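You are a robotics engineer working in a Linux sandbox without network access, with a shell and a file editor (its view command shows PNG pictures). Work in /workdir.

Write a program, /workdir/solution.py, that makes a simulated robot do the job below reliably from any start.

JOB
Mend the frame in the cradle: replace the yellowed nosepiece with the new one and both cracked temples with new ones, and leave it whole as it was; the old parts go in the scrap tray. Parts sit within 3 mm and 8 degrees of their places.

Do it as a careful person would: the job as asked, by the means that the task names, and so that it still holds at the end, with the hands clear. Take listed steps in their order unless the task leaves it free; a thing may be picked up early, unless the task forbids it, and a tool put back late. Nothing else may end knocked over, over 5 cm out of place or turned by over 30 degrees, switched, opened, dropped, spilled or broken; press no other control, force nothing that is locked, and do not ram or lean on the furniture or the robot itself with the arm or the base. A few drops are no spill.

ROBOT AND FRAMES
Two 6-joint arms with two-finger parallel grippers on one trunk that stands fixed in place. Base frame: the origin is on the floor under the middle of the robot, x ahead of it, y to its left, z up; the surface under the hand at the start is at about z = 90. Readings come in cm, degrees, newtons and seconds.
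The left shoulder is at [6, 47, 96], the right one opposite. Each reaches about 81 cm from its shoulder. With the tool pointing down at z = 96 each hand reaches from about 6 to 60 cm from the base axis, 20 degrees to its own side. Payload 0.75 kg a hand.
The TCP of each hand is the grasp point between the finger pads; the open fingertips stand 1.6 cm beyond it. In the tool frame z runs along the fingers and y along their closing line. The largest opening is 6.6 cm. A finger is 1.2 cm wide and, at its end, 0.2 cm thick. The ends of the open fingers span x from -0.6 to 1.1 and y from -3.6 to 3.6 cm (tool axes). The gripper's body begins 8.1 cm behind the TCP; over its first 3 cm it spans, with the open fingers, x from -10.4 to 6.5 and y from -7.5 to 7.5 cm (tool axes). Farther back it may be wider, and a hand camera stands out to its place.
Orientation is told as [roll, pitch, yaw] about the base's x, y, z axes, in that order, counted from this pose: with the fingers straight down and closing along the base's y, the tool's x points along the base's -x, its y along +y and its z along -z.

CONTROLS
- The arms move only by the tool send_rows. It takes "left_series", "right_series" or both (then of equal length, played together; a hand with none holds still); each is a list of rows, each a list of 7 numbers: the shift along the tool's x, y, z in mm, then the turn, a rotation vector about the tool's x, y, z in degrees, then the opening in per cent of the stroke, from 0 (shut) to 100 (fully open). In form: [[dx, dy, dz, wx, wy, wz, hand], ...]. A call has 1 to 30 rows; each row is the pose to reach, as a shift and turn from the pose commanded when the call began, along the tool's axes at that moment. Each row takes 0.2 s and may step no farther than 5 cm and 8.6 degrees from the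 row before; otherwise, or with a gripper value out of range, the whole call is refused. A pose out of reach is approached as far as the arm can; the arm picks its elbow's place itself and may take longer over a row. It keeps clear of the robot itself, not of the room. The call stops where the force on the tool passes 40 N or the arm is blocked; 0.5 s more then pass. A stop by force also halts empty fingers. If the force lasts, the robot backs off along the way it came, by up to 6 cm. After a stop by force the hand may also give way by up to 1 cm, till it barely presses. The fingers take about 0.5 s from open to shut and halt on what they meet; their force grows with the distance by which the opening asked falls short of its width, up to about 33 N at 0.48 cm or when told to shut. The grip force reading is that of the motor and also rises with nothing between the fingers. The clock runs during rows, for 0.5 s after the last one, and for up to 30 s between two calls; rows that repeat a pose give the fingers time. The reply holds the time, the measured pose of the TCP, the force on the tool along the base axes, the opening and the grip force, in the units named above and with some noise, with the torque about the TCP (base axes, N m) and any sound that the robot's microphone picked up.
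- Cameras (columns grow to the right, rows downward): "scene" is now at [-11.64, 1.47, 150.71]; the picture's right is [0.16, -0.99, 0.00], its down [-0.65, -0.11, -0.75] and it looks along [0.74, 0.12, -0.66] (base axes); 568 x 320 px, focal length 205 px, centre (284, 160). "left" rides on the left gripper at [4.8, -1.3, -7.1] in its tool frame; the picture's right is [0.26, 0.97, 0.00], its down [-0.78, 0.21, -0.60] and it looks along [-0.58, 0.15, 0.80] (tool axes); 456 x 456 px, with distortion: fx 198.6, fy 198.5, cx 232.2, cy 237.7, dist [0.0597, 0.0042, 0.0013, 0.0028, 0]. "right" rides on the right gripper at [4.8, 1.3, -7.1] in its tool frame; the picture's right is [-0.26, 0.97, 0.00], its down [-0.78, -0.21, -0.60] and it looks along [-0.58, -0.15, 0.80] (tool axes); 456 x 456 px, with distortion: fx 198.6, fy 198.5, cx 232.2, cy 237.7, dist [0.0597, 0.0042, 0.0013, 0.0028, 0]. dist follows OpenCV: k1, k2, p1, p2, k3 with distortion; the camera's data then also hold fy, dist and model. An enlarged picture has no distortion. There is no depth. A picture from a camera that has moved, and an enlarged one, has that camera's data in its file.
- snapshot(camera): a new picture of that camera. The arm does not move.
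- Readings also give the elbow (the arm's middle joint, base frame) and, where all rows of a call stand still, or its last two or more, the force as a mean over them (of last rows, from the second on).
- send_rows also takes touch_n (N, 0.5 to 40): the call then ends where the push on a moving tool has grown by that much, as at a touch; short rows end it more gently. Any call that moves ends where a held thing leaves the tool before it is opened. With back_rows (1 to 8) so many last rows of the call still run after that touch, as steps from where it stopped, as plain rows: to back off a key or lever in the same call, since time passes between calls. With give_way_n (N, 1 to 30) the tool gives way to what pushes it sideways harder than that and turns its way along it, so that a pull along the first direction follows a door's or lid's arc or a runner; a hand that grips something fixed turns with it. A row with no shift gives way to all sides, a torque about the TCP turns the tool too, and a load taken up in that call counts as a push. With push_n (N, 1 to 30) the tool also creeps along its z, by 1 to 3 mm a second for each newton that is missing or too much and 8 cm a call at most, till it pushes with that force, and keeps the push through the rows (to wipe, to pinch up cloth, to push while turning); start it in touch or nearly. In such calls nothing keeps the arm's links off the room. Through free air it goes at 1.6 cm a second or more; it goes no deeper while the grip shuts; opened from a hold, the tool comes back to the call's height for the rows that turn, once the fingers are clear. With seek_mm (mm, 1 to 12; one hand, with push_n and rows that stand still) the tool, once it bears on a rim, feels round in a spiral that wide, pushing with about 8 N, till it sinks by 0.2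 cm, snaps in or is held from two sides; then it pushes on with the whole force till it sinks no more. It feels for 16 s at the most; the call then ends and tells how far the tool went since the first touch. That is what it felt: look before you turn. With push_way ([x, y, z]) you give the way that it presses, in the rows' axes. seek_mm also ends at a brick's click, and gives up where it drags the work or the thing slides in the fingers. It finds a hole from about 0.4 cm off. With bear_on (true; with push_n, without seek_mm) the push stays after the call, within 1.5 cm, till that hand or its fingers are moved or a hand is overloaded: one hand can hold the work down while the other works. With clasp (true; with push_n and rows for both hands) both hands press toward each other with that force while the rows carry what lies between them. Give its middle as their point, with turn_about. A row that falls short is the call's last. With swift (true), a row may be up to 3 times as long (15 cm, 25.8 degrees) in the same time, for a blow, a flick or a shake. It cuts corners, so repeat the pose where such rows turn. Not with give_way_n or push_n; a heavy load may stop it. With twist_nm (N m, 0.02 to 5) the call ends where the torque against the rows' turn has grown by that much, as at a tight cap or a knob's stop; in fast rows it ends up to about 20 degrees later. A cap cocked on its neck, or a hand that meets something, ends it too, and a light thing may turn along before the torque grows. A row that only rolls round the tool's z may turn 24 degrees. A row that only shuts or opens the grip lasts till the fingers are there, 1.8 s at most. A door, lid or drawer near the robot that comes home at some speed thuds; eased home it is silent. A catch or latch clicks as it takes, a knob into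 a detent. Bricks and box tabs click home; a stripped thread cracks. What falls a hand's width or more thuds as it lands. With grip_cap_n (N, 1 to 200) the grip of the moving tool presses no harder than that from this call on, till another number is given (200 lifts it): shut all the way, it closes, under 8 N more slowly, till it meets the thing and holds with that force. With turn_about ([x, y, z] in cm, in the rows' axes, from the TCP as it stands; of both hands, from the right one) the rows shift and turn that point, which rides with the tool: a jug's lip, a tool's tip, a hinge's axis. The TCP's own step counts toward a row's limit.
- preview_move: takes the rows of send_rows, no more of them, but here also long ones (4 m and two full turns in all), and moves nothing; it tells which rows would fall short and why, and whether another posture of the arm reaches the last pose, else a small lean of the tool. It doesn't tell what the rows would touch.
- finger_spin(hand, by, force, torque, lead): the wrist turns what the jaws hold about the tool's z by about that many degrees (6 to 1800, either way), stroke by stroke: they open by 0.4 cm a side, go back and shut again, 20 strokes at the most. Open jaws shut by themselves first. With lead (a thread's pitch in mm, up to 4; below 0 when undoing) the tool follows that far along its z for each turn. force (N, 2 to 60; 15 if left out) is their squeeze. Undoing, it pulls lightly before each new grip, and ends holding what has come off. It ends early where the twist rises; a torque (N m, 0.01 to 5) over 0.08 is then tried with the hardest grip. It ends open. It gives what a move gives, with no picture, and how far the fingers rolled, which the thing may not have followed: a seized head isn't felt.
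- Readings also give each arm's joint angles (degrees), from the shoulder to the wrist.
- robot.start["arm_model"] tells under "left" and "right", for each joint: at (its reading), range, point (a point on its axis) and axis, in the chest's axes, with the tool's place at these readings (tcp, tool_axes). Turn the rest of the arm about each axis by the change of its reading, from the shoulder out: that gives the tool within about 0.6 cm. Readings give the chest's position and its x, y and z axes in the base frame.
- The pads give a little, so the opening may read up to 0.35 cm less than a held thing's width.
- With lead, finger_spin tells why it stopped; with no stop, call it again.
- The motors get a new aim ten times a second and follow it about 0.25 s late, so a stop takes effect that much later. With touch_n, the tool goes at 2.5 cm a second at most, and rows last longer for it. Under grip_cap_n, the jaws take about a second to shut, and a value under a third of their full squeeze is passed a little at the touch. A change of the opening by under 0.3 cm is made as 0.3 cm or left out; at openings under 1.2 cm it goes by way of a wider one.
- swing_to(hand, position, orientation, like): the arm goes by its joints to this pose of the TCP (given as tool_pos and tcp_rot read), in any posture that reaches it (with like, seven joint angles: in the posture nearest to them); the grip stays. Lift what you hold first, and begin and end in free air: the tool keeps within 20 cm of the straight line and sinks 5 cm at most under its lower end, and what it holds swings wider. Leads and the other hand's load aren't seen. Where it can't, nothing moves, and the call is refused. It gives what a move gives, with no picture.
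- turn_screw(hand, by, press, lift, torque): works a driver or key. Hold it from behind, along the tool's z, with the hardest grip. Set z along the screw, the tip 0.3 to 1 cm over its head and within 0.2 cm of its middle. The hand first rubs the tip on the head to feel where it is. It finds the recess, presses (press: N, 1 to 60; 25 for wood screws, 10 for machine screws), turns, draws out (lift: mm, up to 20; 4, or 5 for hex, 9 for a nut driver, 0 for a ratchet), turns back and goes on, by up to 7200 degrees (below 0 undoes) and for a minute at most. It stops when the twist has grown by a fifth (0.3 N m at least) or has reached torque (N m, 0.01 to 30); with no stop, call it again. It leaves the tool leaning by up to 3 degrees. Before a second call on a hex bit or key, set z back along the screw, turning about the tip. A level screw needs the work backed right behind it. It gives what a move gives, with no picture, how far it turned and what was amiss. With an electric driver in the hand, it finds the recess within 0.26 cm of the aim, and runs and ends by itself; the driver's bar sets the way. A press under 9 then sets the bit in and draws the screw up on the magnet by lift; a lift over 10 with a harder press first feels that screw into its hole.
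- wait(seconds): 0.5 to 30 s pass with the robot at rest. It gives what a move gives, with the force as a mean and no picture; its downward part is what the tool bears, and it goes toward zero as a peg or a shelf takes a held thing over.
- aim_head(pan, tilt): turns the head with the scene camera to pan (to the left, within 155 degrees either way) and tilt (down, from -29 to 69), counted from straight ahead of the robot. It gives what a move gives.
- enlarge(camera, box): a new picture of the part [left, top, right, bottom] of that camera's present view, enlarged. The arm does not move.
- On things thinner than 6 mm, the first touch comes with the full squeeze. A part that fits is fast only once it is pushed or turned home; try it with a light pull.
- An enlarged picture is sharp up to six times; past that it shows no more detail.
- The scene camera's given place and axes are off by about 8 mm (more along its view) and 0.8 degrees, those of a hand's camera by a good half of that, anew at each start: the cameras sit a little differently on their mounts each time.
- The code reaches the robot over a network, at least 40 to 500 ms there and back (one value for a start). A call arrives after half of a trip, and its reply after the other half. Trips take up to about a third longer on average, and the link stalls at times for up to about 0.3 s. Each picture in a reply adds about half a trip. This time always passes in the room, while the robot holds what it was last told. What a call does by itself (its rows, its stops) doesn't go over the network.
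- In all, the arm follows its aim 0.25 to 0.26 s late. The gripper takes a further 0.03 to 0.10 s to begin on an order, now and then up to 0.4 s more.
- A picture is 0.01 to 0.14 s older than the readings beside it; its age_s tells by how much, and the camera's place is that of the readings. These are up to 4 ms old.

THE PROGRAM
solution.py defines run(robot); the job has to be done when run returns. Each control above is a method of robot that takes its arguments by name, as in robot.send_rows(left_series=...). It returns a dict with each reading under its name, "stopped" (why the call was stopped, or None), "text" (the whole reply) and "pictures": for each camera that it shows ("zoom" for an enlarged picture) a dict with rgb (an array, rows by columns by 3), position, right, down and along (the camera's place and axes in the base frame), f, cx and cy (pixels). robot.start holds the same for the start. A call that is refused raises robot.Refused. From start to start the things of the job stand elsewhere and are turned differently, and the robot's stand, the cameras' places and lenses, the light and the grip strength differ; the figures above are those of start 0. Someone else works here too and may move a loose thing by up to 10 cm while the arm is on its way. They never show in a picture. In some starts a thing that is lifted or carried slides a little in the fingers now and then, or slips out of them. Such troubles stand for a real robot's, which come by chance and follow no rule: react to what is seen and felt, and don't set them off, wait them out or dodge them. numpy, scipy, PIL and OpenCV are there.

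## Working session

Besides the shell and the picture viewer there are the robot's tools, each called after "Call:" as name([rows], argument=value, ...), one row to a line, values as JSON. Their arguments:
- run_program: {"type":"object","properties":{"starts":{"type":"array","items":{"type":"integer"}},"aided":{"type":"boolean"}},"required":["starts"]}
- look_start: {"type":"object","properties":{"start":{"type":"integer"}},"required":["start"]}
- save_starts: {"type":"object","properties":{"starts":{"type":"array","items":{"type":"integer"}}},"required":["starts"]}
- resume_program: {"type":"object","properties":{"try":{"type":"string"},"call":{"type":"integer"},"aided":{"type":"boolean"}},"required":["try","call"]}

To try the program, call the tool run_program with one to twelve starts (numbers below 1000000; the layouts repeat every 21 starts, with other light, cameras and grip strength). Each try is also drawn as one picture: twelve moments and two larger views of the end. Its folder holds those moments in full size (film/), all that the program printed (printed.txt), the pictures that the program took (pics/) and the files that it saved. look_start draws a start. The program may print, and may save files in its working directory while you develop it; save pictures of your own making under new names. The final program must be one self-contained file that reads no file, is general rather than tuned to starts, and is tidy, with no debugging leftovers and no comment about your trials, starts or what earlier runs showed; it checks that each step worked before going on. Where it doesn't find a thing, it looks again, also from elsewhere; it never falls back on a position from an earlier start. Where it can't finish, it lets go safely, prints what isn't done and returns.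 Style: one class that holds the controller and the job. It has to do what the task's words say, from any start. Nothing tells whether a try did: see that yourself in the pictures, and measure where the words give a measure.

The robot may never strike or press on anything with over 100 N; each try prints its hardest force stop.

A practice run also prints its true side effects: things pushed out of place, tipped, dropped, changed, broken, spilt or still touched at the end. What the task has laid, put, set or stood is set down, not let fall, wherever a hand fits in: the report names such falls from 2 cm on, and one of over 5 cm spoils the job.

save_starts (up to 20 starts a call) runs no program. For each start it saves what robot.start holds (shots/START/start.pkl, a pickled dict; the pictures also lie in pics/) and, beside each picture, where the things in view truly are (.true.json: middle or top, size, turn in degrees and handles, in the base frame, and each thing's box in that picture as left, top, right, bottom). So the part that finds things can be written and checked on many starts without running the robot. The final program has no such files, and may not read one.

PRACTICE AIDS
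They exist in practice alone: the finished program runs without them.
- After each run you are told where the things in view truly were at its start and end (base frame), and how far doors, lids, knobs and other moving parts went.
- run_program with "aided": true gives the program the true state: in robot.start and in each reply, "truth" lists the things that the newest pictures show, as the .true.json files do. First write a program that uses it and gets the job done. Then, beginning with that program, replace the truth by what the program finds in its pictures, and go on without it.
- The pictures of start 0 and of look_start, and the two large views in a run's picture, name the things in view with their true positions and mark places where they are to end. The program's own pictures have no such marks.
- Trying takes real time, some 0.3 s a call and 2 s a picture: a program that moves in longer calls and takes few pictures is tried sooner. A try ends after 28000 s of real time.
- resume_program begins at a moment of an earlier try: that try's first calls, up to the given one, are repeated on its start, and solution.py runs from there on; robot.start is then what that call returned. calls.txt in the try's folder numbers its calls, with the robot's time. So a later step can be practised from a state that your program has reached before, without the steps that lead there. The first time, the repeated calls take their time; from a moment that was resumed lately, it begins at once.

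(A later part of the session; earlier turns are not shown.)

```bash
cd /workdir; cat src/b_shapes.py src/c_vision.py
```

```text
# ------------------------------------------------------------------------------ the work

FP=dict(cy=3.32,a=1.88,b=2.36,n=3.55,r=.235,rz=.23,z=1.42,cx=0.,ex0=.35,ex1=1.6,ey0=5.7,ey1=6.8,ez0=1.2,ez1=1.7,er=.08,sx=1.0,sy=6.35,sw=1.1,st=.8,sz=2.5,bx0=.35,bx1=1.45,bz0=1.2,bz1=1.65,br=.08,nx=.9,nw=.8,nt=1.,nz=2.3)
def frame_shape(p=FP):
    N=32; t=np.arange(N+1)*2*np.pi/N; c,s=np.cos(t),np.sin(t); e=2/p['n']
    C=np.c_[p['a']*np.sign(c)*abs(c)**e,p['b']*np.sign(s)*abs(s)**e,0*t]
    D=np.c_[np.sign(c)*abs(c)**(2-e)/p['a'],np.sign(s)*abs(s)**(2-e)/p['b'],0*t]; D/=np.linalg.norm(D,axis=1)[:,None]
    u=np.arange(16)*np.pi/8
    ring=C[:,None]+D[:,None]*(p['r']*np.cos(u))[:,None]+np.outer(p['rz']*np.sin(u),[0,0,1])+[p['cx'],p['cy'],p['z']]
    half=[np.r_[ring[i],ring[i+1]] for i in range(N)]
    half+=[span(p['ex0'],p['ex1'],p['ey0'],p['ey1'],p['ez0'],p['ez1'],p['er']),span(p['sx']-p['sw']/2,p['sx']+p['sw']/2,p['sy']-p['st']/2,p['sy']+p['st']/2,1.6,p['sz'])]
    return half+[P*[1,-1,1] for P in half]+[span(p['bx0'],p['bx1'],-1.1,1.1,p['bz0'],p['bz1'],p['br']),span(p['nx']-p['nw']/2,p['nx']+p['nw']/2,-p['nt']/2,p['nt']/2,1.6,p['nz'])]
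NP=dict(bx=.7,by=1.3,h=1.,br=.1,wl=1.7,wt=.35,wa=20.,wx=-.65,wy=.75,wr=.1,wz=0.,wh=1.,px=.35,py=.5,pl=.55)
def nose_shape(p=NP):
    out=[block([0,0,p['h']/2],[p['bx'],p['by'],p['h']],p['br'])]
    for s in (1,-1): out.append(block([p['wx'],s*p['wy'],p['h']/2+p['wz']],[p['wl'],p['wt'],p['wh']],p['wr'],about(Z,-s*p['wa'])))
    return out+[span(-p['px']/2,p['px']/2,-p['py']/2,p['py']/2,-p['pl'],.1)]
TP=dict(w=.76,t=.4,l=9.5,r=.05,ea=35.,el=4.,ew=.7,pw=.5,pt=.26,pl=.6,et=.4,er=.1)
def temple_shape(p=TP):
    R=about(Y,-p['ea'])
    return [block([0,0,p['l']/2],[p['w'],p['t'],p['l']],p['r']),block(np.array([0,0,p['l']])+R[:,2]*p['el']/2,[p['ew'],p['et'],p['el']],p['er'],R),span(-p['pw']/2,p['pw']/2,-p['pt']/2,p['pt']/2,-p['pl'],.1)]
FRAME, NOSE, TEMPLE = frame_shape(), nose_shape(), temple_shape()
TEMPLE_BULK = temple_shape({**TP,'r':0,'er':0})[:2]
NOSE_BULK = [span(-1.55,.4,-1.2,1.2,-.55,1)]
SEATS = {"left": shift((1.0, 6.35, 2.5)), "right": shift((1.0, -6.35, 2.5)), "nose": shift((0.9, 0, 2.35))}
CRADLE_BULK = [span(-3.2, 3.2, -9.8, 9.8, 0, 0.5), span(-3.2, 3.2, -7.8, 7.8, 0, 1.7)]
TRAY_BULK = [span(-9.5, 9.5, y - 0.2, y + 0.2, 0, 3.5) for y in (-5.3, 5.3)] + [span(x - 0.2, x + 0.2, -5.5, 5.5, 0, 3.5) for x in (-9.3, 9.3)]
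BENCH = 90.0


LENS_TOP, TRAY_FLOOR = 1.5, 0.4
NOSE_TOP = (0.8, 0, 3.35)


def temple_part(seat):
    """A temple: the ways to grip it, and to lay it in the tray."""
    height, yaw, skew, tilt, spin = np.array(list(product(
        (3.5, 5, 6.5, 8), range(0, 360, 90), (0, -12, 12), range(30, 101, 10), (0, 180)))).T
    grips = tips_at(np.outer(height, Z), pointing(yaw + skew, tilt, spin), 0.65)
    cost = 0.03 * height + 0.03 * np.abs(skew) + 0.004 * np.abs(tilt - 65)
    x, y, way, yaw, slope, roll = np.array(list(product(
        (0,), (-2, 0, 2), (0, 180), (-15, 0, 15), (75, 90, 105), range(0, 360, 30)))).T
    middle = np.array([-0.7, 0, 6.5])
    lying = pose(about(Z, way + yaw) @ about(Y, slope) @ about(Z, roll), np.c_[x, y, 0 * x]) @ shift(-middle)
    return Bag(seat=seat, shape=TEMPLE, bulk=TEMPLE_BULK, grips=grips, grip_cost=cost, opening=2.2, release=1.8,
               middle=middle, lying=lying)


def nose_part():
    tilt, spin = np.array(list(product(range(-50, 51, 10), (0, 180)))).T
    grips = tips_at(np.array([-1.2, 0, 0.5]), pointing(0, tilt, spin), 0.4)
    x, y, yaw, slope, roll = np.array(list(product((-4, 0, 4), (-2, 0, 2), range(0, 360, 30), (-30, 0, 30), (0,)))).T
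    middle = np.array([-0.5, 0, 0.4])
    lying = pose(about(Z, yaw) @ about(Y, slope), np.c_[x, y, 0 * x]) @ shift(-middle)
    return Bag(seat="nose", shape=NOSE, bulk=NOSE_BULK, grips=grips, grip_cost=0.005 * np.abs(tilt), opening=3.3, release=3.3,
               middle=middle, lying=lying)


FRAME_MARKS = np.array([(1.9 * np.cos(a), side * (3.3 + 2.4 * np.sin(a)), 1.7) for side in (1, -1)
                        for a in np.radians(np.arange(0, 360, 36))] + [(1, 6.9, 1.7), (1, -6.9, 1.7)])


# ------------------------------------------------------------------------------ pictures


def view_of(picture, correction=np.eye(4)):
    """An undistorted picture with the corrected pose of its camera."""
    axes = np.stack([picture["right"], picture["down"], picture["along"]], 1)
    T = correction @ pose(Rotation.from_matrix(axes).as_matrix(), picture["position"])
    image = cv2.GaussianBlur(picture["rgb"].astype("f4"), (0, 0), 0.8)
    return Bag(T=T, image=image, size=np.array(image.shape[1::-1]), f=picture["f"],
               centre=np.array([picture["cx"], picture["cy"]], float), masks={})


def pixels(view, points):
    local = put(inv(view.T), points)
    return local[..., :2] / np.maximum(local[..., 2:], 0.3) * view.f + view.centre


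def rays(view, uv):
    uv = (np.asarray(uv, float) - view.centre) / view.f
    ray = np.concatenate([uv, np.ones(uv.shape[:-1] + (1,))], -1) @ view.T[:3, :3].T
    return ray / length(ray)[..., None]


def on_level(view, uv, z):
    """Where the pixels' rays meet a level plane."""
    ray = rays(view, uv)
    return view.T[:3, 3] + ray * (z - view.T[2, 3]) / ray[..., 2:]


def mask(view, colour):
    """How well each pixel has the colour, from 0 to 1."""
    if colour not in view.masks:
        r, g, b = np.moveaxis(view.image, 2, 0)
        share = {
            "blue": lambda: ((b - np.maximum(r, g)) / (b + 12) - 0.28) / 0.14,
            "green": lambda: ((g - np.maximum(r, b)) / (g + 12) - 0.10) / 0.08,
            "red": lambda: ((r - np.maximum(g, b)) / (r + 12) - 0.30) / 0.15,
            "yellow": lambda: ((np.minimum(r, 1.3 * g) - b) / (r + 12) - 0.45) / 0.15,
            "black": lambda: (75 - view.image.max(2)) / 20,
        }[colour]()
        view.masks[colour] = np.clip(share, 0, 1).astype("f4")
    return view.masks[colour]


def sample(image, uv):
    uv = np.asarray(uv, "f4")
    return cv2.remap(image, uv[..., 0], uv[..., 1], cv2.INTER_LINEAR, borderMode=cv2.BORDER_REPLICATE)


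def cover(view, pieces, scale=1):
    """The pixels that convex pieces cover."""
    canvas = np.zeros(np.round(view.size[::-1] * scale).astype(int), "u1")
    for piece in pieces:
        if ((piece - view.T[:3, 3]) @ view.T[:3, 2]).min() > 0.5:
            hull = cv2.convexHull(((pixels(view, piece) + 0.5) * scale - 0.5).astype("f4"))
            cv2.fillConvexPoly(canvas, np.round(hull * 16).astype("i4"), 1, shift=4)
    return canvas


def outline(view, pieces, hide=(), step=4):
    """Samples along the silhouette: points, their pixels and the outward normals."""
    found = [np.zeros((0, 7))]
    for piece in pieces:
        depth = (piece - view.T[:3, 3]) @ view.T[:3, 2]
        uv = pixels(view, piece)
        if depth.min() < 0.5 or (uv.max(0) < 0).any() or (uv.min(0) > view.size).any():
            continue
        a = cv2.convexHull(uv.astype("f4"), returnPoints=False)[:, 0]
        b = np.roll(a, -1)
        side = length(uv[b] - uv[a]) + 1e-9
        way = np.r_[0, np.cumsum(side)]
        along = np.arange(step / 2, way[-1], step)
        i = np.searchsorted(way, along) - 1
        a, b, t = a[i], b[i], ((along - way[i]) / side[i])[:, None]
        deep = t * depth[a, None] / (t * depth[a, None] + (1 - t) * depth[b, None])
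        normal = (uv[b] - uv[a])[:, ::-1] * (1, -1) / side[i, None]
        found.append(np.c_[piece[a] + deep * (piece[b] - piece[a]), uv[a] + t * (uv[b] - uv[a]), normal])
    found = np.concatenate(found)
    found = found[((found[:, 3:5] > 3) & (found[:, 3:5] < view.size - 4)).all(1)]
    u, v = np.round(found[:, 3:5] + 2 * found[:, 5:]).astype(int).T
    covered = cover(view, pieces) | cv2.dilate(cover(view, hide), np.ones((7, 7), "u1"))
    return np.split(found[covered[v, u] == 0], (3, 5), axis=1)


def nearest_edges(view, uv, normal, reach, colour):
    """Along each normal: the offset of the best edge out of the colour, and its strength."""
    steps = np.arange(-int(reach) - 5, int(reach) + 6.0)
    line = uv[:, None] + steps[:, None] * normal[:, None]
    seen = sample(view.image, line)
    slope = np.zeros(seen.shape[:2])
    slope[:, 1:-1] = length(seen[:, 2:] - seen[:, :-2])
    strength = slope / (slope + 25) * ((line > 0) & (line < view.size - 1)).all(2)
    if colour:
        share = sample(mask(view, colour), line)
        strength[:, 3:-3] *= np.clip(share[:, :-6] - share[:, 6:], 0, 1)
    nearness = np.exp(-0.5 * (steps / max(0.8 * reach, 1.5)) ** 2)
    rows = np.arange(len(uv))
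    best = (strength * nearness)[:, 5:-5].argmax(1) + 5
    weight = strength[rows, best]
    best += slope[rows[:, None], best[:, None] + np.arange(-2, 3)].argmax(1) - 2
    around = best[:, None] + np.arange(-2, 3)
    peak = np.maximum(slope[rows[:, None], around] - 0.5 * slope[rows, best, None], 0) + 1e-6
    return (peak * steps[around]).sum(1) / peak.sum(1), np.where(weight > 0.15, weight, 0)


def fit(pieces, T, views, colour, spread, reaches=(16, 10, 6, 4, 3, 3), prior=None, pivot=None):
    """Move a shape from the pose T until its silhouette lies on the edges in the views.

    Spread tells how far (three shifts, three turns) it may be from the prior pose.  Returns
    the pose, the share of the silhouette that was matched and the number of matches.
    """
    prior = T if prior is None else prior
    pivot = np.concatenate(pieces).mean(0) if pivot is None else pivot
    for reach in reaches:
        middle, terms = put(T, pivot), []
        for view in views:
            points, uv, normal = outline(view, placed(T, pieces), getattr(view, "hide", ()))
            if len(points):
                local = put(inv(view.T), points)
                across = np.c_[normal, -(normal * local[:, :2]).sum(1) / local[:, 2]]
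                gain = view.f / local[:, 2:] * across @ view.T[:3, :3].T
                terms.append(np.c_[gain, np.radians(np.cross(points - middle, gain)),
                                   np.c_[nearest_edges(view, uv, normal, reach, colour)]])
        if not terms:
            return T, 0, 0
        terms = np.concatenate(terms)
        J, offset, weight = terms[:, :6], terms[:, 6], terms[:, 7]
        back = np.r_[put(prior, pivot) - middle, angle(prior @ inv(T))]
        spring = np.diag((6 + reach ** 2 / 2) / np.square(spread))
        step = np.zeros(6)
        for width in (1, 0.6, 0.4, 0.3, 0.3):
            w = weight / (1 + ((offset - J @ step) / max(0.7, reach * width)) ** 2)
            step = np.linalg.solve(J.T @ (J * w[:, None]) + spring, J.T @ (w * offset) + spring @ back)
        T = shift(middle + step[:3]) @ pose(turn(step[3:])) @ shift(-middle) @ T
    matched = (weight > 0) & (np.abs(offset - J @ step) < 1.5)
    return T, matched.mean(), matched.sum()


def slide(pieces, T, view, colour, reach, rolls=(-6, -3, 0, 3, 6), scales=(0.9, 0.95, 1, 1.05, 1.1)):
    """Rough search: the pose near T whose silhouette covers the colour best."""
    scale = 0.35
    border = int(reach * scale) + 1
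    field = cv2.resize(mask(view, colour), tuple(np.round(view.size * scale).astype(int)),
                       interpolation=cv2.INTER_AREA)
    field = np.pad(field - 0.25, border)
    eye, middle = view.T[:3, 3], put(T, np.concatenate(pieces).mean(0))
    best = (-np.inf, T, np.zeros(2))
    for roll, far in product(rolls, scales):
        R = about((middle - eye) / length(middle - eye), roll)
        trial = shift(eye + (middle - eye) * far) @ pose(R) @ shift(-middle) @ T
        stencil = cover(view, placed(trial, pieces), scale).astype("f4")
        if stencil.any():
            _, score, _, at = cv2.minMaxLoc(cv2.matchTemplate(field, stencil, cv2.TM_CCORR))
            if score / np.sqrt(stencil.sum()) > best[0]:
                best = (score / np.sqrt(stencil.sum()), trial, (np.array(at) - border) / scale)
    uv = np.clip(pixels(view, middle), 0, view.size)
    swing = turn(np.degrees(np.cross(rays(view, uv), rays(view, uv + best[2]))))
    return shift(eye) @ pose(swing) @ shift(-eye) @ best[1]
```

```bash
cd /workdir; cat src/d_core.py
```

```text
# ------------------------------------------------------------------------------- the job


class Stuck(Exception):
    """A step has failed for good."""


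class Mender:
    def __init__(self, robot):
        self.robot = robot
        self.now = dict(robot.start)
        self.left, self.right = self.arms = [arm_model(name) for name in ("left", "right")]
        for arm, other in zip(self.arms, self.arms[::-1]):
            arm.other, arm.believed = other, arm_model(arm.name)
            arm.doubt = np.diag(np.square([1.5, 1, 1.2, 3, 2, 2, 1, 1, 0.3]))   # of errors and shoulder
            arm.checked_at = self.joints(arm)       # joint angles at the last measurement
            arm.mount = np.eye(4)                   # error of the camera's place in the hand
            arm.slack = SLACK.copy()
            arm.lead = np.zeros(6)                  # how far each joint's command is ahead
            arm.opening = STROKE
            arm.load = None                         # the part in the hand
        self.things = {}                            # boxes to keep clear of, by name
        self.frame = None

    # ---- readings

    def call(self, control, **arguments):
        reply = getattr(self.robot, control)(**arguments)
        self.now.update(reply)
        return reply

    def reading(self, arm):
        R = Rotation.from_euler("xyz", self.now[arm.name + "_tcp_rot"], degrees=True).as_matrix()
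        return pose(R @ FINGERS_DOWN, self.now[arm.name + "_tool_pos"])

    def joints(self, arm):
        return joints_for(arm.believed, self.reading(arm))

    def hand(self, arm):
        return hand_at(arm, self.joints(arm))

    def tips(self, arm):
        return put(self.hand(arm), FINGERTIP)

    def gap(self, arm):
        return self.now[arm.name + "_finger_gap"]

    # ---- motion

    def send(self, arm, steps, **options):
        """Rows to poses that are given in the axes of the hand's last command."""
        share = float(100 * arm.opening / STROKE)
        rows = [[*map(float, T[:3, 3] * 10), *map(float, angle(T)), share] for T in steps]
        return self.call("send_rows", **{arm.name + "_series": rows}, **options)

    def command(self, arm, aims, **options):
        """Command these joint angles, one set to a row."""
        origin = hand_at(arm.believed, self.joints(arm) + arm.lead)
        reply = self.send(arm, inv(origin) @ hand_at(arm.believed, np.array(aims)), **options)
        arm.lead = np.zeros(6) if reply["stopped"] else aims[-1] - self.joints(arm)
        return not reply["stopped"]

    def play(self, arm, path, learn=True, **options):
        """Follow joint angles, commanding each joint ahead by its dead band."""
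        for part in np.array_split(path, (len(path) + 29) // 30):
            begin, before = self.joints(arm), arm.lead
            lead, anchor, aims = before, begin, []
            for q in part:
                moves = np.abs(q - anchor) > (0.04, 0.04, 0.05, 0.1, 0.1, 0.1)
                lead = np.where(moves, np.sign(q - anchor) * arm.slack, lead)
                anchor = np.where(moves, q, anchor)
                aims.append(anchor + lead)
            if not self.command(arm, aims, **options):
                return False
            end = self.joints(arm)
            went = (end - begin) * np.sign(lead) > 0.15
            if learn and np.abs(end - begin).max() < 12:
                short = np.clip((anchor - end) * np.sign(lead), -0.5, 0.5)
                turned = went & (lead * before < -0.8 * arm.slack ** 2)
                arm.slack = np.clip(arm.slack + 0.15 * turned * short, 0.4 * SLACK, 2 * SLACK)
            arm.lead = np.clip(np.where(went, lead * 2, arm.lead), -arm.slack, arm.slack)
        return True

    def line(self, arm, goal, step=1.5, **options):
        """Move straight to a pose."""
        T = self.hand(arm)
        way, swing = goal[:3, 3] - T[:3, 3], angle(goal @ inv(T))
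        t = np.linspace(0, 1, int(max(length(way) / step, length(swing) / 4)) + 2)[1:, None]
        poses = pose(turn(t * swing) @ T[:3, :3], T[:3, 3] + t * way)
        return self.play(arm, joints_for(arm, poses), **options)

    def settle(self, arm, goal, within=0.2, tries=4, point=FINGERTIP):
        """Move straight to a pose and correct until a point of the hand is there."""
        for _ in range(tries):
            if not self.line(arm, goal):
                return False
            if length(put(self.hand(arm), point) - put(goal, point)) < within:
                return True
        return False

    def bear(self, arm, goal, point, force, rows=4):
        """Hold a pose and wind the joints up so that a point exerts the force."""
        q, begin = joints_for(arm, goal), self.joints(arm) + arm.lead
        wind = np.degrees(np.asarray(force) @ levers(arm, q, put(goal, point))[:3]) / STIFFNESS
        rows = max(rows, len(self.between(arm, begin, q + wind)))
        return self.command(arm, np.linspace(begin, q + wind, rows + 1)[1:])

    def fingers(self, arm, opening, **options):
        arm.opening = opening
        return self.send(arm, [np.eye(4)] * 2, **options)

    # ---- keeping clear

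    def body(self, arm, opening=None, load=None):
        opening = arm.opening if opening is None else opening
        load = load or arm.load
        boxes = hand_shape(arm, opening) + fingertip_shape(opening)
        return boxes + (placed(load.in_hand, load.bulk) if load else [])

    def bulk(self, arm, T=None, **state):
        forearm, T = links_at(arm, self.joints(arm) if T is None else joints_for(arm, T))
        return placed(T, self.body(arm, **state)) + [put(forearm, FOREARM_SHAPE)]

    def room(self, *without):
        return [box for name, boxes in self.things.items() if name not in without for box in boxes]

    def gaps(self, arm, q, body, room):
        """The clearance of the hand and its forearm at each row of joint angles."""
        forearm, T = links_at(arm, q)
        axis = put(forearm, np.outer(np.arange(0, FOREARM + 1, 3), Z))
        return np.minimum(clearance(body, T, room), distance(axis, room) - 3.5)

    def between(self, arm, a, b):
        """Joint angles from a to b in steps that make good rows."""
        T = hand_at(arm, np.linspace(a, b, 9))
        way = length(np.diff(T[:, :3, 3], axis=0)).max()
        swing = max(length(angle(U @ inv(V))) for U, V in zip(T[1:], T))
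        return np.linspace(a, b, int(8 * max(way / 2.8, swing / 6, np.abs(b - a).max() / 64)) + 2)[1:]

    def route(self, arm, goal, margin):
        """Joint angles of a way to the goal that keeps the margin, except near its ends."""
        body, room = solid(self.body(arm)), solid(self.room() + self.bulk(arm.other))
        ends = np.array([self.joints(arm), joints_for(arm, goal)])
        poses, tight = hand_at(arm, ends), self.gaps(arm, ends, body, room)
        known = {}

        def free(a, b):
            if (*a, *b) not in known:
                q = np.linspace(a, b, 2 * len(self.between(arm, a, b)) + 1)
                away = length(hand_at(arm, q)[:, None, :3, 3] - poses[:, :3, 3])
                need = np.minimum((tight - 0.2 + 0.15 * away).min(1), margin)
                known[(*a, *b)] = (self.gaps(arm, q, body, room) >= need).all()
            return known[(*a, *b)]

        stops = []
        for q, T in zip(ends, poses):
            inward = (arm.shoulder - T[:3, 3]) * (1, 1, 0) / length(arm.shoulder - T[:3, 3])
            near = np.array([shift(up * Z - back * T[:3, 2] + home * inward) @ T
                             for up, back, home in product((0, 5, 11, 19), (0, 5, 11), (0, 9))])[1:]
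            stops.append([q, *joints_for(arm, near[reserve(arm, near) > -3])])
        ways = [np.array([ends[0], a, b, ends[1]]) for a, b in product(*stops)]
        for way in sorted(ways, key=lambda w: length(np.diff(w, axis=0) * (3, 3, 2, 1, 1, 0.5)).sum()):
            if free(*way[:2]) and free(*way[2:]) and free(*way[1:3]):
                return np.concatenate([self.between(arm, a, b) for a, b in zip(way, way[1:])])
        return None

    def travel(self, arm, goal):
        """Go to a pose in free air round everything that is known."""
        for margin in (3.5, 2.2):
            path = self.route(arm, goal, margin)
            if path is not None:
                if not self.play(arm, path):
                    raise Stuck(f"the {arm.name} arm was stopped on its way")
                return
        raise Stuck(f"the {arm.name} arm has no free way")

    # ---- seeing

    def enlarge(self, camera, uv, border):
        size = np.array(self.robot.start["pictures"][camera]["rgb"].shape[1::-1])
        low, high = np.clip(uv.min(0), 0, size), np.clip(uv.max(0), 0, size)
        half = size / 2 * np.clip(((high - low + 2 * border) / size).max(), 1 / 6, 1)
        middle = np.clip((low + high) / 2, half, size - half)
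        box = [int(v) for v in np.r_[middle - half, middle + half]]
        return self.call("enlarge", camera=camera, box=box)["pictures"]["zoom"]

    def look(self, arm, points, border=14):
        """An enlarged picture from a hand's camera that takes in the points."""
        lens, T = self.robot.start["pictures"][arm.name], self.hand(arm)
        local = put(inv(T @ arm.mount @ arm.camera), np.reshape(points, (-1, 3)))
        uv = local[:, :2] / np.maximum(local[:, 2:], 0.5)
        uv = uv * (1 + lens["dist"][0] * np.minimum((uv * uv).sum(1, keepdims=True), 3))
        picture = self.enlarge(arm.name, uv * lens["f"] + (lens["cx"], lens["cy"]), border)
        view = view_of(picture, T @ arm.mount @ inv(self.reading(arm)))
        view.hide = placed(T, fingertip_shape(self.gap(arm)) + hand_shape(arm, self.gap(arm))[:2])
        return view

    def calibrate(self, arm):
        """Measure where the camera sits from the open fingers in its picture."""
        T, shape = self.hand(arm), fingertip_shape(self.gap(arm))
        view = self.look(arm, put(T, [FINGERTIP + 3.3 * Y, FINGERTIP - 3.3 * Y]), 45)
        view.hide, view.T = (), inv(T) @ view.T
        rough = slide(shape, np.eye(4), view, "black", view.f / 5, (0,), np.arange(0.8, 1.21, 0.025))
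        seen, share, _ = fit(shape, shift(put(rough, FINGERTIP) - FINGERTIP), [view], "black",
                             (1, 1, 1, 0.3, 0.3, 0.3), prior=np.eye(4), pivot=view.T[:3, 3])
        if share > 0.5:
            arm.mount = inv(seen) @ arm.mount
        return share > 0.5

    def learn(self, arm, true_hand, point):
        """Kalman step for the arm's errors, from its pose as measured against a point of the work."""
        q = self.joints(arm)
        drift = np.minimum(0.03 + 0.01 * np.abs(q - arm.checked_at).max(), 0.35)
        doubt = arm.doubt + np.diag(np.square([0.3 * drift] + [drift] * 5 + [0.05] * 3))
        H = np.c_[levers(arm, q, point), np.eye(6, 3)]
        noise = np.diag(np.square([0.02, 0.02, 0.02, 0.2, 0.7, 0.2]))
        gain = doubt @ H.T @ np.linalg.inv(H @ doubt @ H.T + noise)
        change = np.zeros(9)
        for _ in range(3):
            move = true_hand @ inv(self.hand(arm))
            step = gain @ (np.r_[put(move, point) - point, angle(move)] + H @ change) - change
            arm.error, arm.shoulder, change = arm.error + step[:6], arm.shoulder + step[6:], change + step
        arm.doubt, arm.checked_at = doubt - gain @ H @ doubt, q

    def in_sight(self, arm, poses, points, ignore=()):
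        """For each pose of a hand, which of the points its camera sees."""
        camera = arm.mount @ arm.camera
        local = put(inv(poses @ camera), points)
        own = solid(fingertip_shape(arm.opening) + hand_shape(arm, arm.opening)[:3])
        room = solid(self.room("bench", "cradle", *ignore) + self.bulk(arm.other))
        return ((np.abs(local[..., :2]) < 0.98 * local[..., 2:]).all(-1)
                & ~blocked(camera[:3, 3], put(inv(poses), points), own)
                & ~blocked((poses @ camera)[:, None, :3, 3], points, room))

    def locate(self, arm, rough=True):
        """Measure the hand against the frame; returns the corrected view, or None."""
        points = put(self.frame, FRAME_MARKS)
        seen = self.in_sight(arm, self.hand(arm)[None], points)[0]
        points = points[seen] if seen.sum() > 5 else points
        view = self.look(arm, points, 30 if rough else 14)
        view.hide += self.bulk(arm.other)[:-1]
        T = slide(FRAME, self.frame, view, "blue", view.f / 5) if rough else self.frame
        T, share, count = fit(FRAME, T, [view], "blue", (2, 2, 2, 6, 6, 6))
        if share < 0.45 or count < 80:
            return None
        move = self.frame @ inv(T)
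        self.learn(arm, move @ self.hand(arm), points.mean(0))
        view.T, view.hide = move @ view.T, placed(move, view.hide)
        return view

    def watching(self, arm, point, R, far):
        """The hand's pose that shows a point from that far, clear of the fingers."""
        return pose(R, point - R @ (arm.camera[:3, 3] + np.multiply.outer(far, [-0.2, 0.08 * arm.side, 0.976])))

    def vantages(self, arm, near):
        """Free poses that show much of the frame, those most like the given pose first."""
        back, up, aside, pitch = np.array(list(product((3, 6, 9, 13), (0, 2.5, 6), (0, -4, 4), (0, -15, 15)))).T
        R = near[:3, :3] @ about(Y, pitch)
        poses = pose(R, near[:3, 3] - back[:, None] * R[..., 2] + np.outer(up, Z) + aside[:, None] * R[..., 1])
        gaps = self.free_space(arm, poses, self.body(arm), self.room() + self.bulk(arm.other), ())
        shown = self.in_sight(arm, poses, put(self.frame, FRAME_MARKS)).mean(1)
        merit = (np.minimum(shown, 0.7) + 0.1 * np.minimum(gaps, 3)
                 - 0.008 * length(poses[:, :3, 3] - near[:3, 3]) - 0.004 * np.abs(pitch))
        return poses[[i for i in np.argsort(-merit) if gaps[i] > 1.2]]

    def take_bearings(self, arm, near):
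        """Measure the hand against the frame in a posture like the one it is about to work in."""
        for T in self.vantages(arm, near)[::4][:4]:
            self.travel(arm, T)
            if self.locate(arm):
                return
        raise Stuck(f"the {arm.name} hand's camera doesn't find the frame")
```

```bash
cd /workdir; cat src/e_job.py dev/hooks.py dev/mk.sh dev/lay.py
```

```text
    # ---- choosing poses

    def free_space(self, arm, poses, body, room, moves=(2.5 * Z,)):
        """The clearance at each pose; -inf where it, or a move from it, is out of reach."""
        gaps = np.full(len(poses), -np.inf)
        if not len(poses):
            return gaps
        spare = np.min([reserve(arm, shift(move) @ poses) for move in (0 * Z, *moves)], 0)
        if (spare > 1).any():
            gaps[spare > 1] = self.gaps(arm, joints_for(arm, poses[spare > 1]), solid(body), solid(room))
        return gaps

    def park(self, arm):
        self.travel(arm, pose(pointing(-45 * arm.side, 10), (26, 38 * arm.side, 118)))

    def clear_at(self, arm, poses, body, near, moves=(2.5 * Z,)):
        """Clearance of poses at which the fingertips come close to the things named by near."""
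        gaps = self.free_space(arm, poses, body, self.room(*near), moves)
        close = [box for name in near for box in self.things.get(name, ())]
        good = gaps > 0
        if good.any():
            gaps[good] = np.minimum(gaps[good], 0.7 + self.free_space(arm, poses[good], body[:7], close, ()))
        return gaps

    def grips(self, arm, part, at, near):
        """For each way to grip the part at that pose: its clearance there and on the way in."""
        poses, body = at @ part.grips, self.body(arm, part.opening)
        return np.minimum(self.clear_at(arm, poses, body, near),
                          self.clear_at(arm, self.stand_off(poses, part), body, near, ()) - 0.3)

    def stand_off(self, T, part):
        return T @ shift(-3.5 * Z)

    def holds(self, arm, part):
        """Poses that press the frame down while the part is pulled, each with its clearance and cost."""
        points = np.array([(x, y * side, LENS_TOP) for x, y, side in product((0.1, 0.7), (2.7, 3.3, 4), (1, -1))])
        if part.seat != "nose":
            points = np.r_[points, [NOSE_TOP]]
        seat = SEATS[part.seat][:3, 3]
        ends = np.array([(-1.9, 0), (1.9, 0), (0, -5.6), (0, 5.6)])
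        lever = ((length(ends) ** 2 - ends @ seat[:2]) / (length(ends) ** 2 - points[:, :2] @ ends.T)).max(1)
        points, lever = points[lever < 2.4], lever[lever < 2.4]
        i, yaw, tilt, spin = np.array(list(product(
            range(len(points)), range(-120, 121, 20), range(12, 67, 9), range(0, 360, 30)))).T
        R = pointing(yaw, tilt, spin)
        poses = self.frame @ tips_at(points[i] + np.outer(0.5 * np.abs(R[:, 2, 0]), Z), R)
        gaps, on_nose = np.zeros(len(poses)), points[i, 2] > LENS_TOP
        for which, near in ((on_nose, ("cradle", "bench", "nose")), (~on_nose, ("cradle", "bench"))):
            gaps[which] = self.clear_at(arm, poses[which], self.body(arm, 0), near)
        cost = 0.5 * lever[i] + 0.008 * tilt + 0.05 * np.maximum(12 - reserve(arm, poses), 0)
        return poses, gaps, cost, lever[i]

    def drop_pose(self, arm, part, in_hand):
        """The hand's pose that lays the part lowest in the scrap tray, and the part's height there."""
        load = Bag(in_hand=in_hand, bulk=part.bulk)
        poses = self.tray @ part.lying @ inv(in_hand)
        body = self.body(arm, part.release, load)
        corners = np.concatenate(body)
        poses = shift(np.outer(BENCH + TRAY_FLOOR + 0.4 - put(poses, corners)[..., 2].min(1), Z)) @ poses
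        best = (None, np.inf)
        for lift in (0, 0.7, 1.5):
            T = shift(lift * Z) @ poses
            gaps = self.free_space(arm, T, body, self.room("bench", part.seat), (6 * Z,))
            height = put(T @ in_hand, [part.middle])[:, 0, 2] - BENCH - TRAY_FLOOR
            cost = np.where(gaps > 1, height - 0.5 * np.minimum(gaps, 2.5), np.inf)
            if cost.min() < np.inf:
                return T[cost.argmin()], height[cost.argmin()]
        return best

    def plan_pull(self, part):
        """Which hand pulls the part with which grip, and where the other one holds the frame."""
        at, plans = self.frame @ SEATS[part.seat], []
        for arm in self.arms:
            grip_gaps = self.grips(arm, part, at, (part.seat, "cradle", "bench"))
            merit = np.minimum(grip_gaps, 2) - part.grip_cost
            if grip_gaps.max() < 0.8 or length((self.tray[:3, 3] - arm.shoulder)[:2]) > 78:
                continue
            poses, hold_gaps, hold_cost, lever = self.holds(arm.other, part)
            few = np.argsort(hold_cost - np.minimum(hold_gaps, 2))[:500]
            few = few[hold_gaps[few] > 0.8]
            holder = solid(self.body(arm.other, 0))
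            for i in np.argsort(-merit)[:30] if len(few) else ():
                if grip_gaps[i] > 0.8:
                    T = at @ part.grips[i]
                    sweep = [box for U in (T, shift(3 * Z) @ T, self.stand_off(T, part))
                             for box in self.bulk(arm, U, opening=part.opening)]
                    apart = self.gaps(arm.other, joints_for(arm.other, poses[few]), holder, solid(sweep))
                    tight = np.minimum(np.minimum(0.7 * apart, hold_gaps[few]), min(grip_gaps[i], 2))
                    score = tight - hold_cost[few] - part.grip_cost[i]
                    k = np.where(tight > 0.7, score, -np.inf).argmax()
                    if tight[k] > 0.7:
                        plans.append(Bag(arm=arm, grip=i, hold=poses[few[k]], lever=lever[few[k]],
                                         score=score[k], tight=tight[k]))
        best = None
        for plan in sorted(plans, key=lambda plan: -plan.score):
            if best is None or plan.score > best.score:
                plan.fall = self.drop_pose(plan.arm, part, inv(part.grips[plan.grip]))[1]
                plan.score -= 0.5 * max(plan.fall - 1.5, 0)
                best = plan if plan.fall < 4 and (best is None or plan.score > best.score) else best
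        return best

    # ---- taking the old parts off

    def heard(self, sound):
        return any(sound in line for line in self.now["text"].splitlines() if line.startswith("heard"))

    def touch_down(self, arm, T):
        """Set the shut fingers on the frame."""
        self.fingers(arm, 0)
        self.take_bearings(arm, T)
        self.travel(arm, shift(2 * Z) @ T)
        self.settle(arm, shift(1.6 * Z) @ T, 0.3, 2)
        self.settle(arm, shift(0.7 * Z) @ T, 0.2, 2)
        self.line(arm, shift(-0.8 * Z) @ T, 0.3, learn=False, touch_n=4)
        return self.hand(arm)

    def close_on(self, arm, part, T):
        """Go in along the fingers and grip; tells whether something of the right width is held."""
        self.travel(arm, self.stand_off(T, part))
        self.settle(arm, T @ shift(-2 * Z), 0.25, 2)
        self.settle(arm, T, 0.15, 3)
        self.fingers(arm, 0)
        return self.gap(arm) > 0.15

    def pull(self, part):
        plan = self.plan_pull(part)
        if plan is None:
            raise Stuck("no way to pull")
        arm, holder = plan.arm, plan.arm.other
        T = self.frame @ SEATS[part.seat] @ part.grips[plan.grip]
        self.fingers(arm, part.opening)
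        hold = self.touch_down(holder, plan.hold)
        self.bear(holder, hold, FINGERTIP, -10 * Z)
        self.take_bearings(arm, T)
        self.close_on(arm, part, T)
        T = self.hand(arm)
        part.in_hand = inv(T) @ self.frame @ SEATS[part.seat]
        for force in range(4, 29, 2):
            self.bear(holder, hold, FINGERTIP, -min(plan.lever * force + 5, 32) * Z, 2)
            self.bear(arm, T, part.in_hand[:3, 3], force * Z, 2)
            print(force, self.gap(arm), self.now[arm.name+'_ft_force'], self.tips(arm) - put(T, FINGERTIP), angle(self.hand(arm)@inv(T)), 'holder', self.now[holder.name+'_ft_force'], self.tips(holder) - put(hold, FINGERTIP))
            if self.tips(arm)[2] - put(T, FINGERTIP)[2] > 0.5:
                break
        self.line(arm, shift(3 * Z) @ T, learn=False)
        arm.load = part
        del self.things[part.seat]
        self.bear(holder, hold, FINGERTIP, 0 * Z)
        self.line(holder, shift(2 * Z) @ hold, learn=False)
        return arm

    def discard(self, arm):
        part = arm.load
        T = self.drop_pose(arm, part, part.in_hand)[0]
        self.travel(arm, shift(6 * Z) @ T)
        self.settle(arm, shift(4.5 * Z) @ T, 0.4, 2)
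        self.line(arm, T, 0.6, learn=False, touch_n=4)
        self.fingers(arm, part.release)
        arm.load = None
        self.line(arm, shift(6 * Z) @ T)


# ---- development hooks
import pickle, json, time
from PIL import Image
np.set_printoptions(precision=2, suppress=True, linewidth=170)
_call = Mender.call
def call(self, control, **a):
    rep = _call(self, control, **a)
    self.ncall = getattr(self, 'ncall', 0) + 1
    if 'pictures' in rep and 'zoom' in rep['pictures']: self.pic = rep['pictures']['zoom']
    for l in rep['text'].split('\n'):
        if control != 'enlarge' and not l.startswith(('time_s', 'left_', 'right_', 'chest', 'head pan')) and 'joints allow' not in l and 'stops so far' not in l: print('   >>', self.ncall, l[:230])
    return rep
Mender.call = call
_fit = fit
def fit(*a, **k):
    r = _fit(*a, **k); fit.last = r[1:]; return r
def truth(self, name): return [t for t in self.now.get('truth', []) if name in t['name'] and 'centre' in t]
def draw(view, pieces, im=None, col=(255, 0, 0)):
    im = np.clip(view.image, 0, 255).astype('u1') if im is None else im
    for u in outline(view, pieces, getattr(view, 'hide', ()), 3)[1]: im[int(round(u[1])), int(round(u[0]))] = col
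    return im
def setup(m, x, y, news):
    m.frame = shift((x, y, 90)); m.things['bench'] = [span(26, 90, y - 60, y + 70, 80, 90)]
    m.things['back'] = [span(x + 13, x + 40, y - 30, y + 50, 90, 95), span(x + 24, x + 40, y - 30, y + 50, 90, 118)]
    m.things['cradle'] = placed(m.frame, CRADLE_BULK); m.things['tray'] = placed(m.frame @ shift((-.5, 18.5, 0)), TRAY_BULK)
    for s in ('left', 'right'): m.things[s] = placed(m.frame @ SEATS[s], TEMPLE_BULK)
    m.things['nose'] = placed(m.frame @ SEATS['nose'], NOSE_BULK)
    m.spares = [pose(about(Z, yaw + 90), (a, b, 91.6)) @ shift((1.15, 0, 0)) for a, b, yaw in news]
    for i, T in enumerate(m.spares): m.things[f'spare{i}'] = placed(T, TEMPLE_BULK + [span(-.8, .8, -.6, .6, -1.6, 1.8)])
    m.tray = m.frame @ shift((-.5, 18.5, 0))
def describe(T):
    z = T[:3, 2]; yaw = heading(z); tilt = 180 - lean(T); M = pointing(yaw, tilt).T @ T[:3, :3]
    return '(%.1f %.1f %.1f | %.0f %.0f %.0f)' % (*put(T, FINGERTIP), yaw, tilt, heading(M[:, 0]))
cat src/a_geo.py src/b_shapes.py src/c_vision.py src/d_core.py $(ls src/e_*.py 2>/dev/null) dev/hooks.py > solution.py; cp solution.py dev/S.py; cat >> solution.py
import sys,json,glob; sys.path.insert(0,'/workdir/dev')
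from S import *
def things(s):
    T={}
    for f in glob.glob(f'/workdir/shots/{s}/pics/*.true.json'):
        for t in json.load(open(f))['things']:
            if 'centre' in t and not any(u['centre']==t['centre'] for u in T.get(t['name'],[])): T.setdefault(t['name'],[]).append(t)
    return T
def mender(s):
    T=things(s); m=Mender(Bag(start=pickle.load(open(f'/workdir/shots/{s}/start.pkl','rb'))))
    setup(m,*T['glasses front'][0]['centre'][:2],[(*t['centre'][:2],t['yaw']) for t in T['new temple']]); m.T=T
    return m
```

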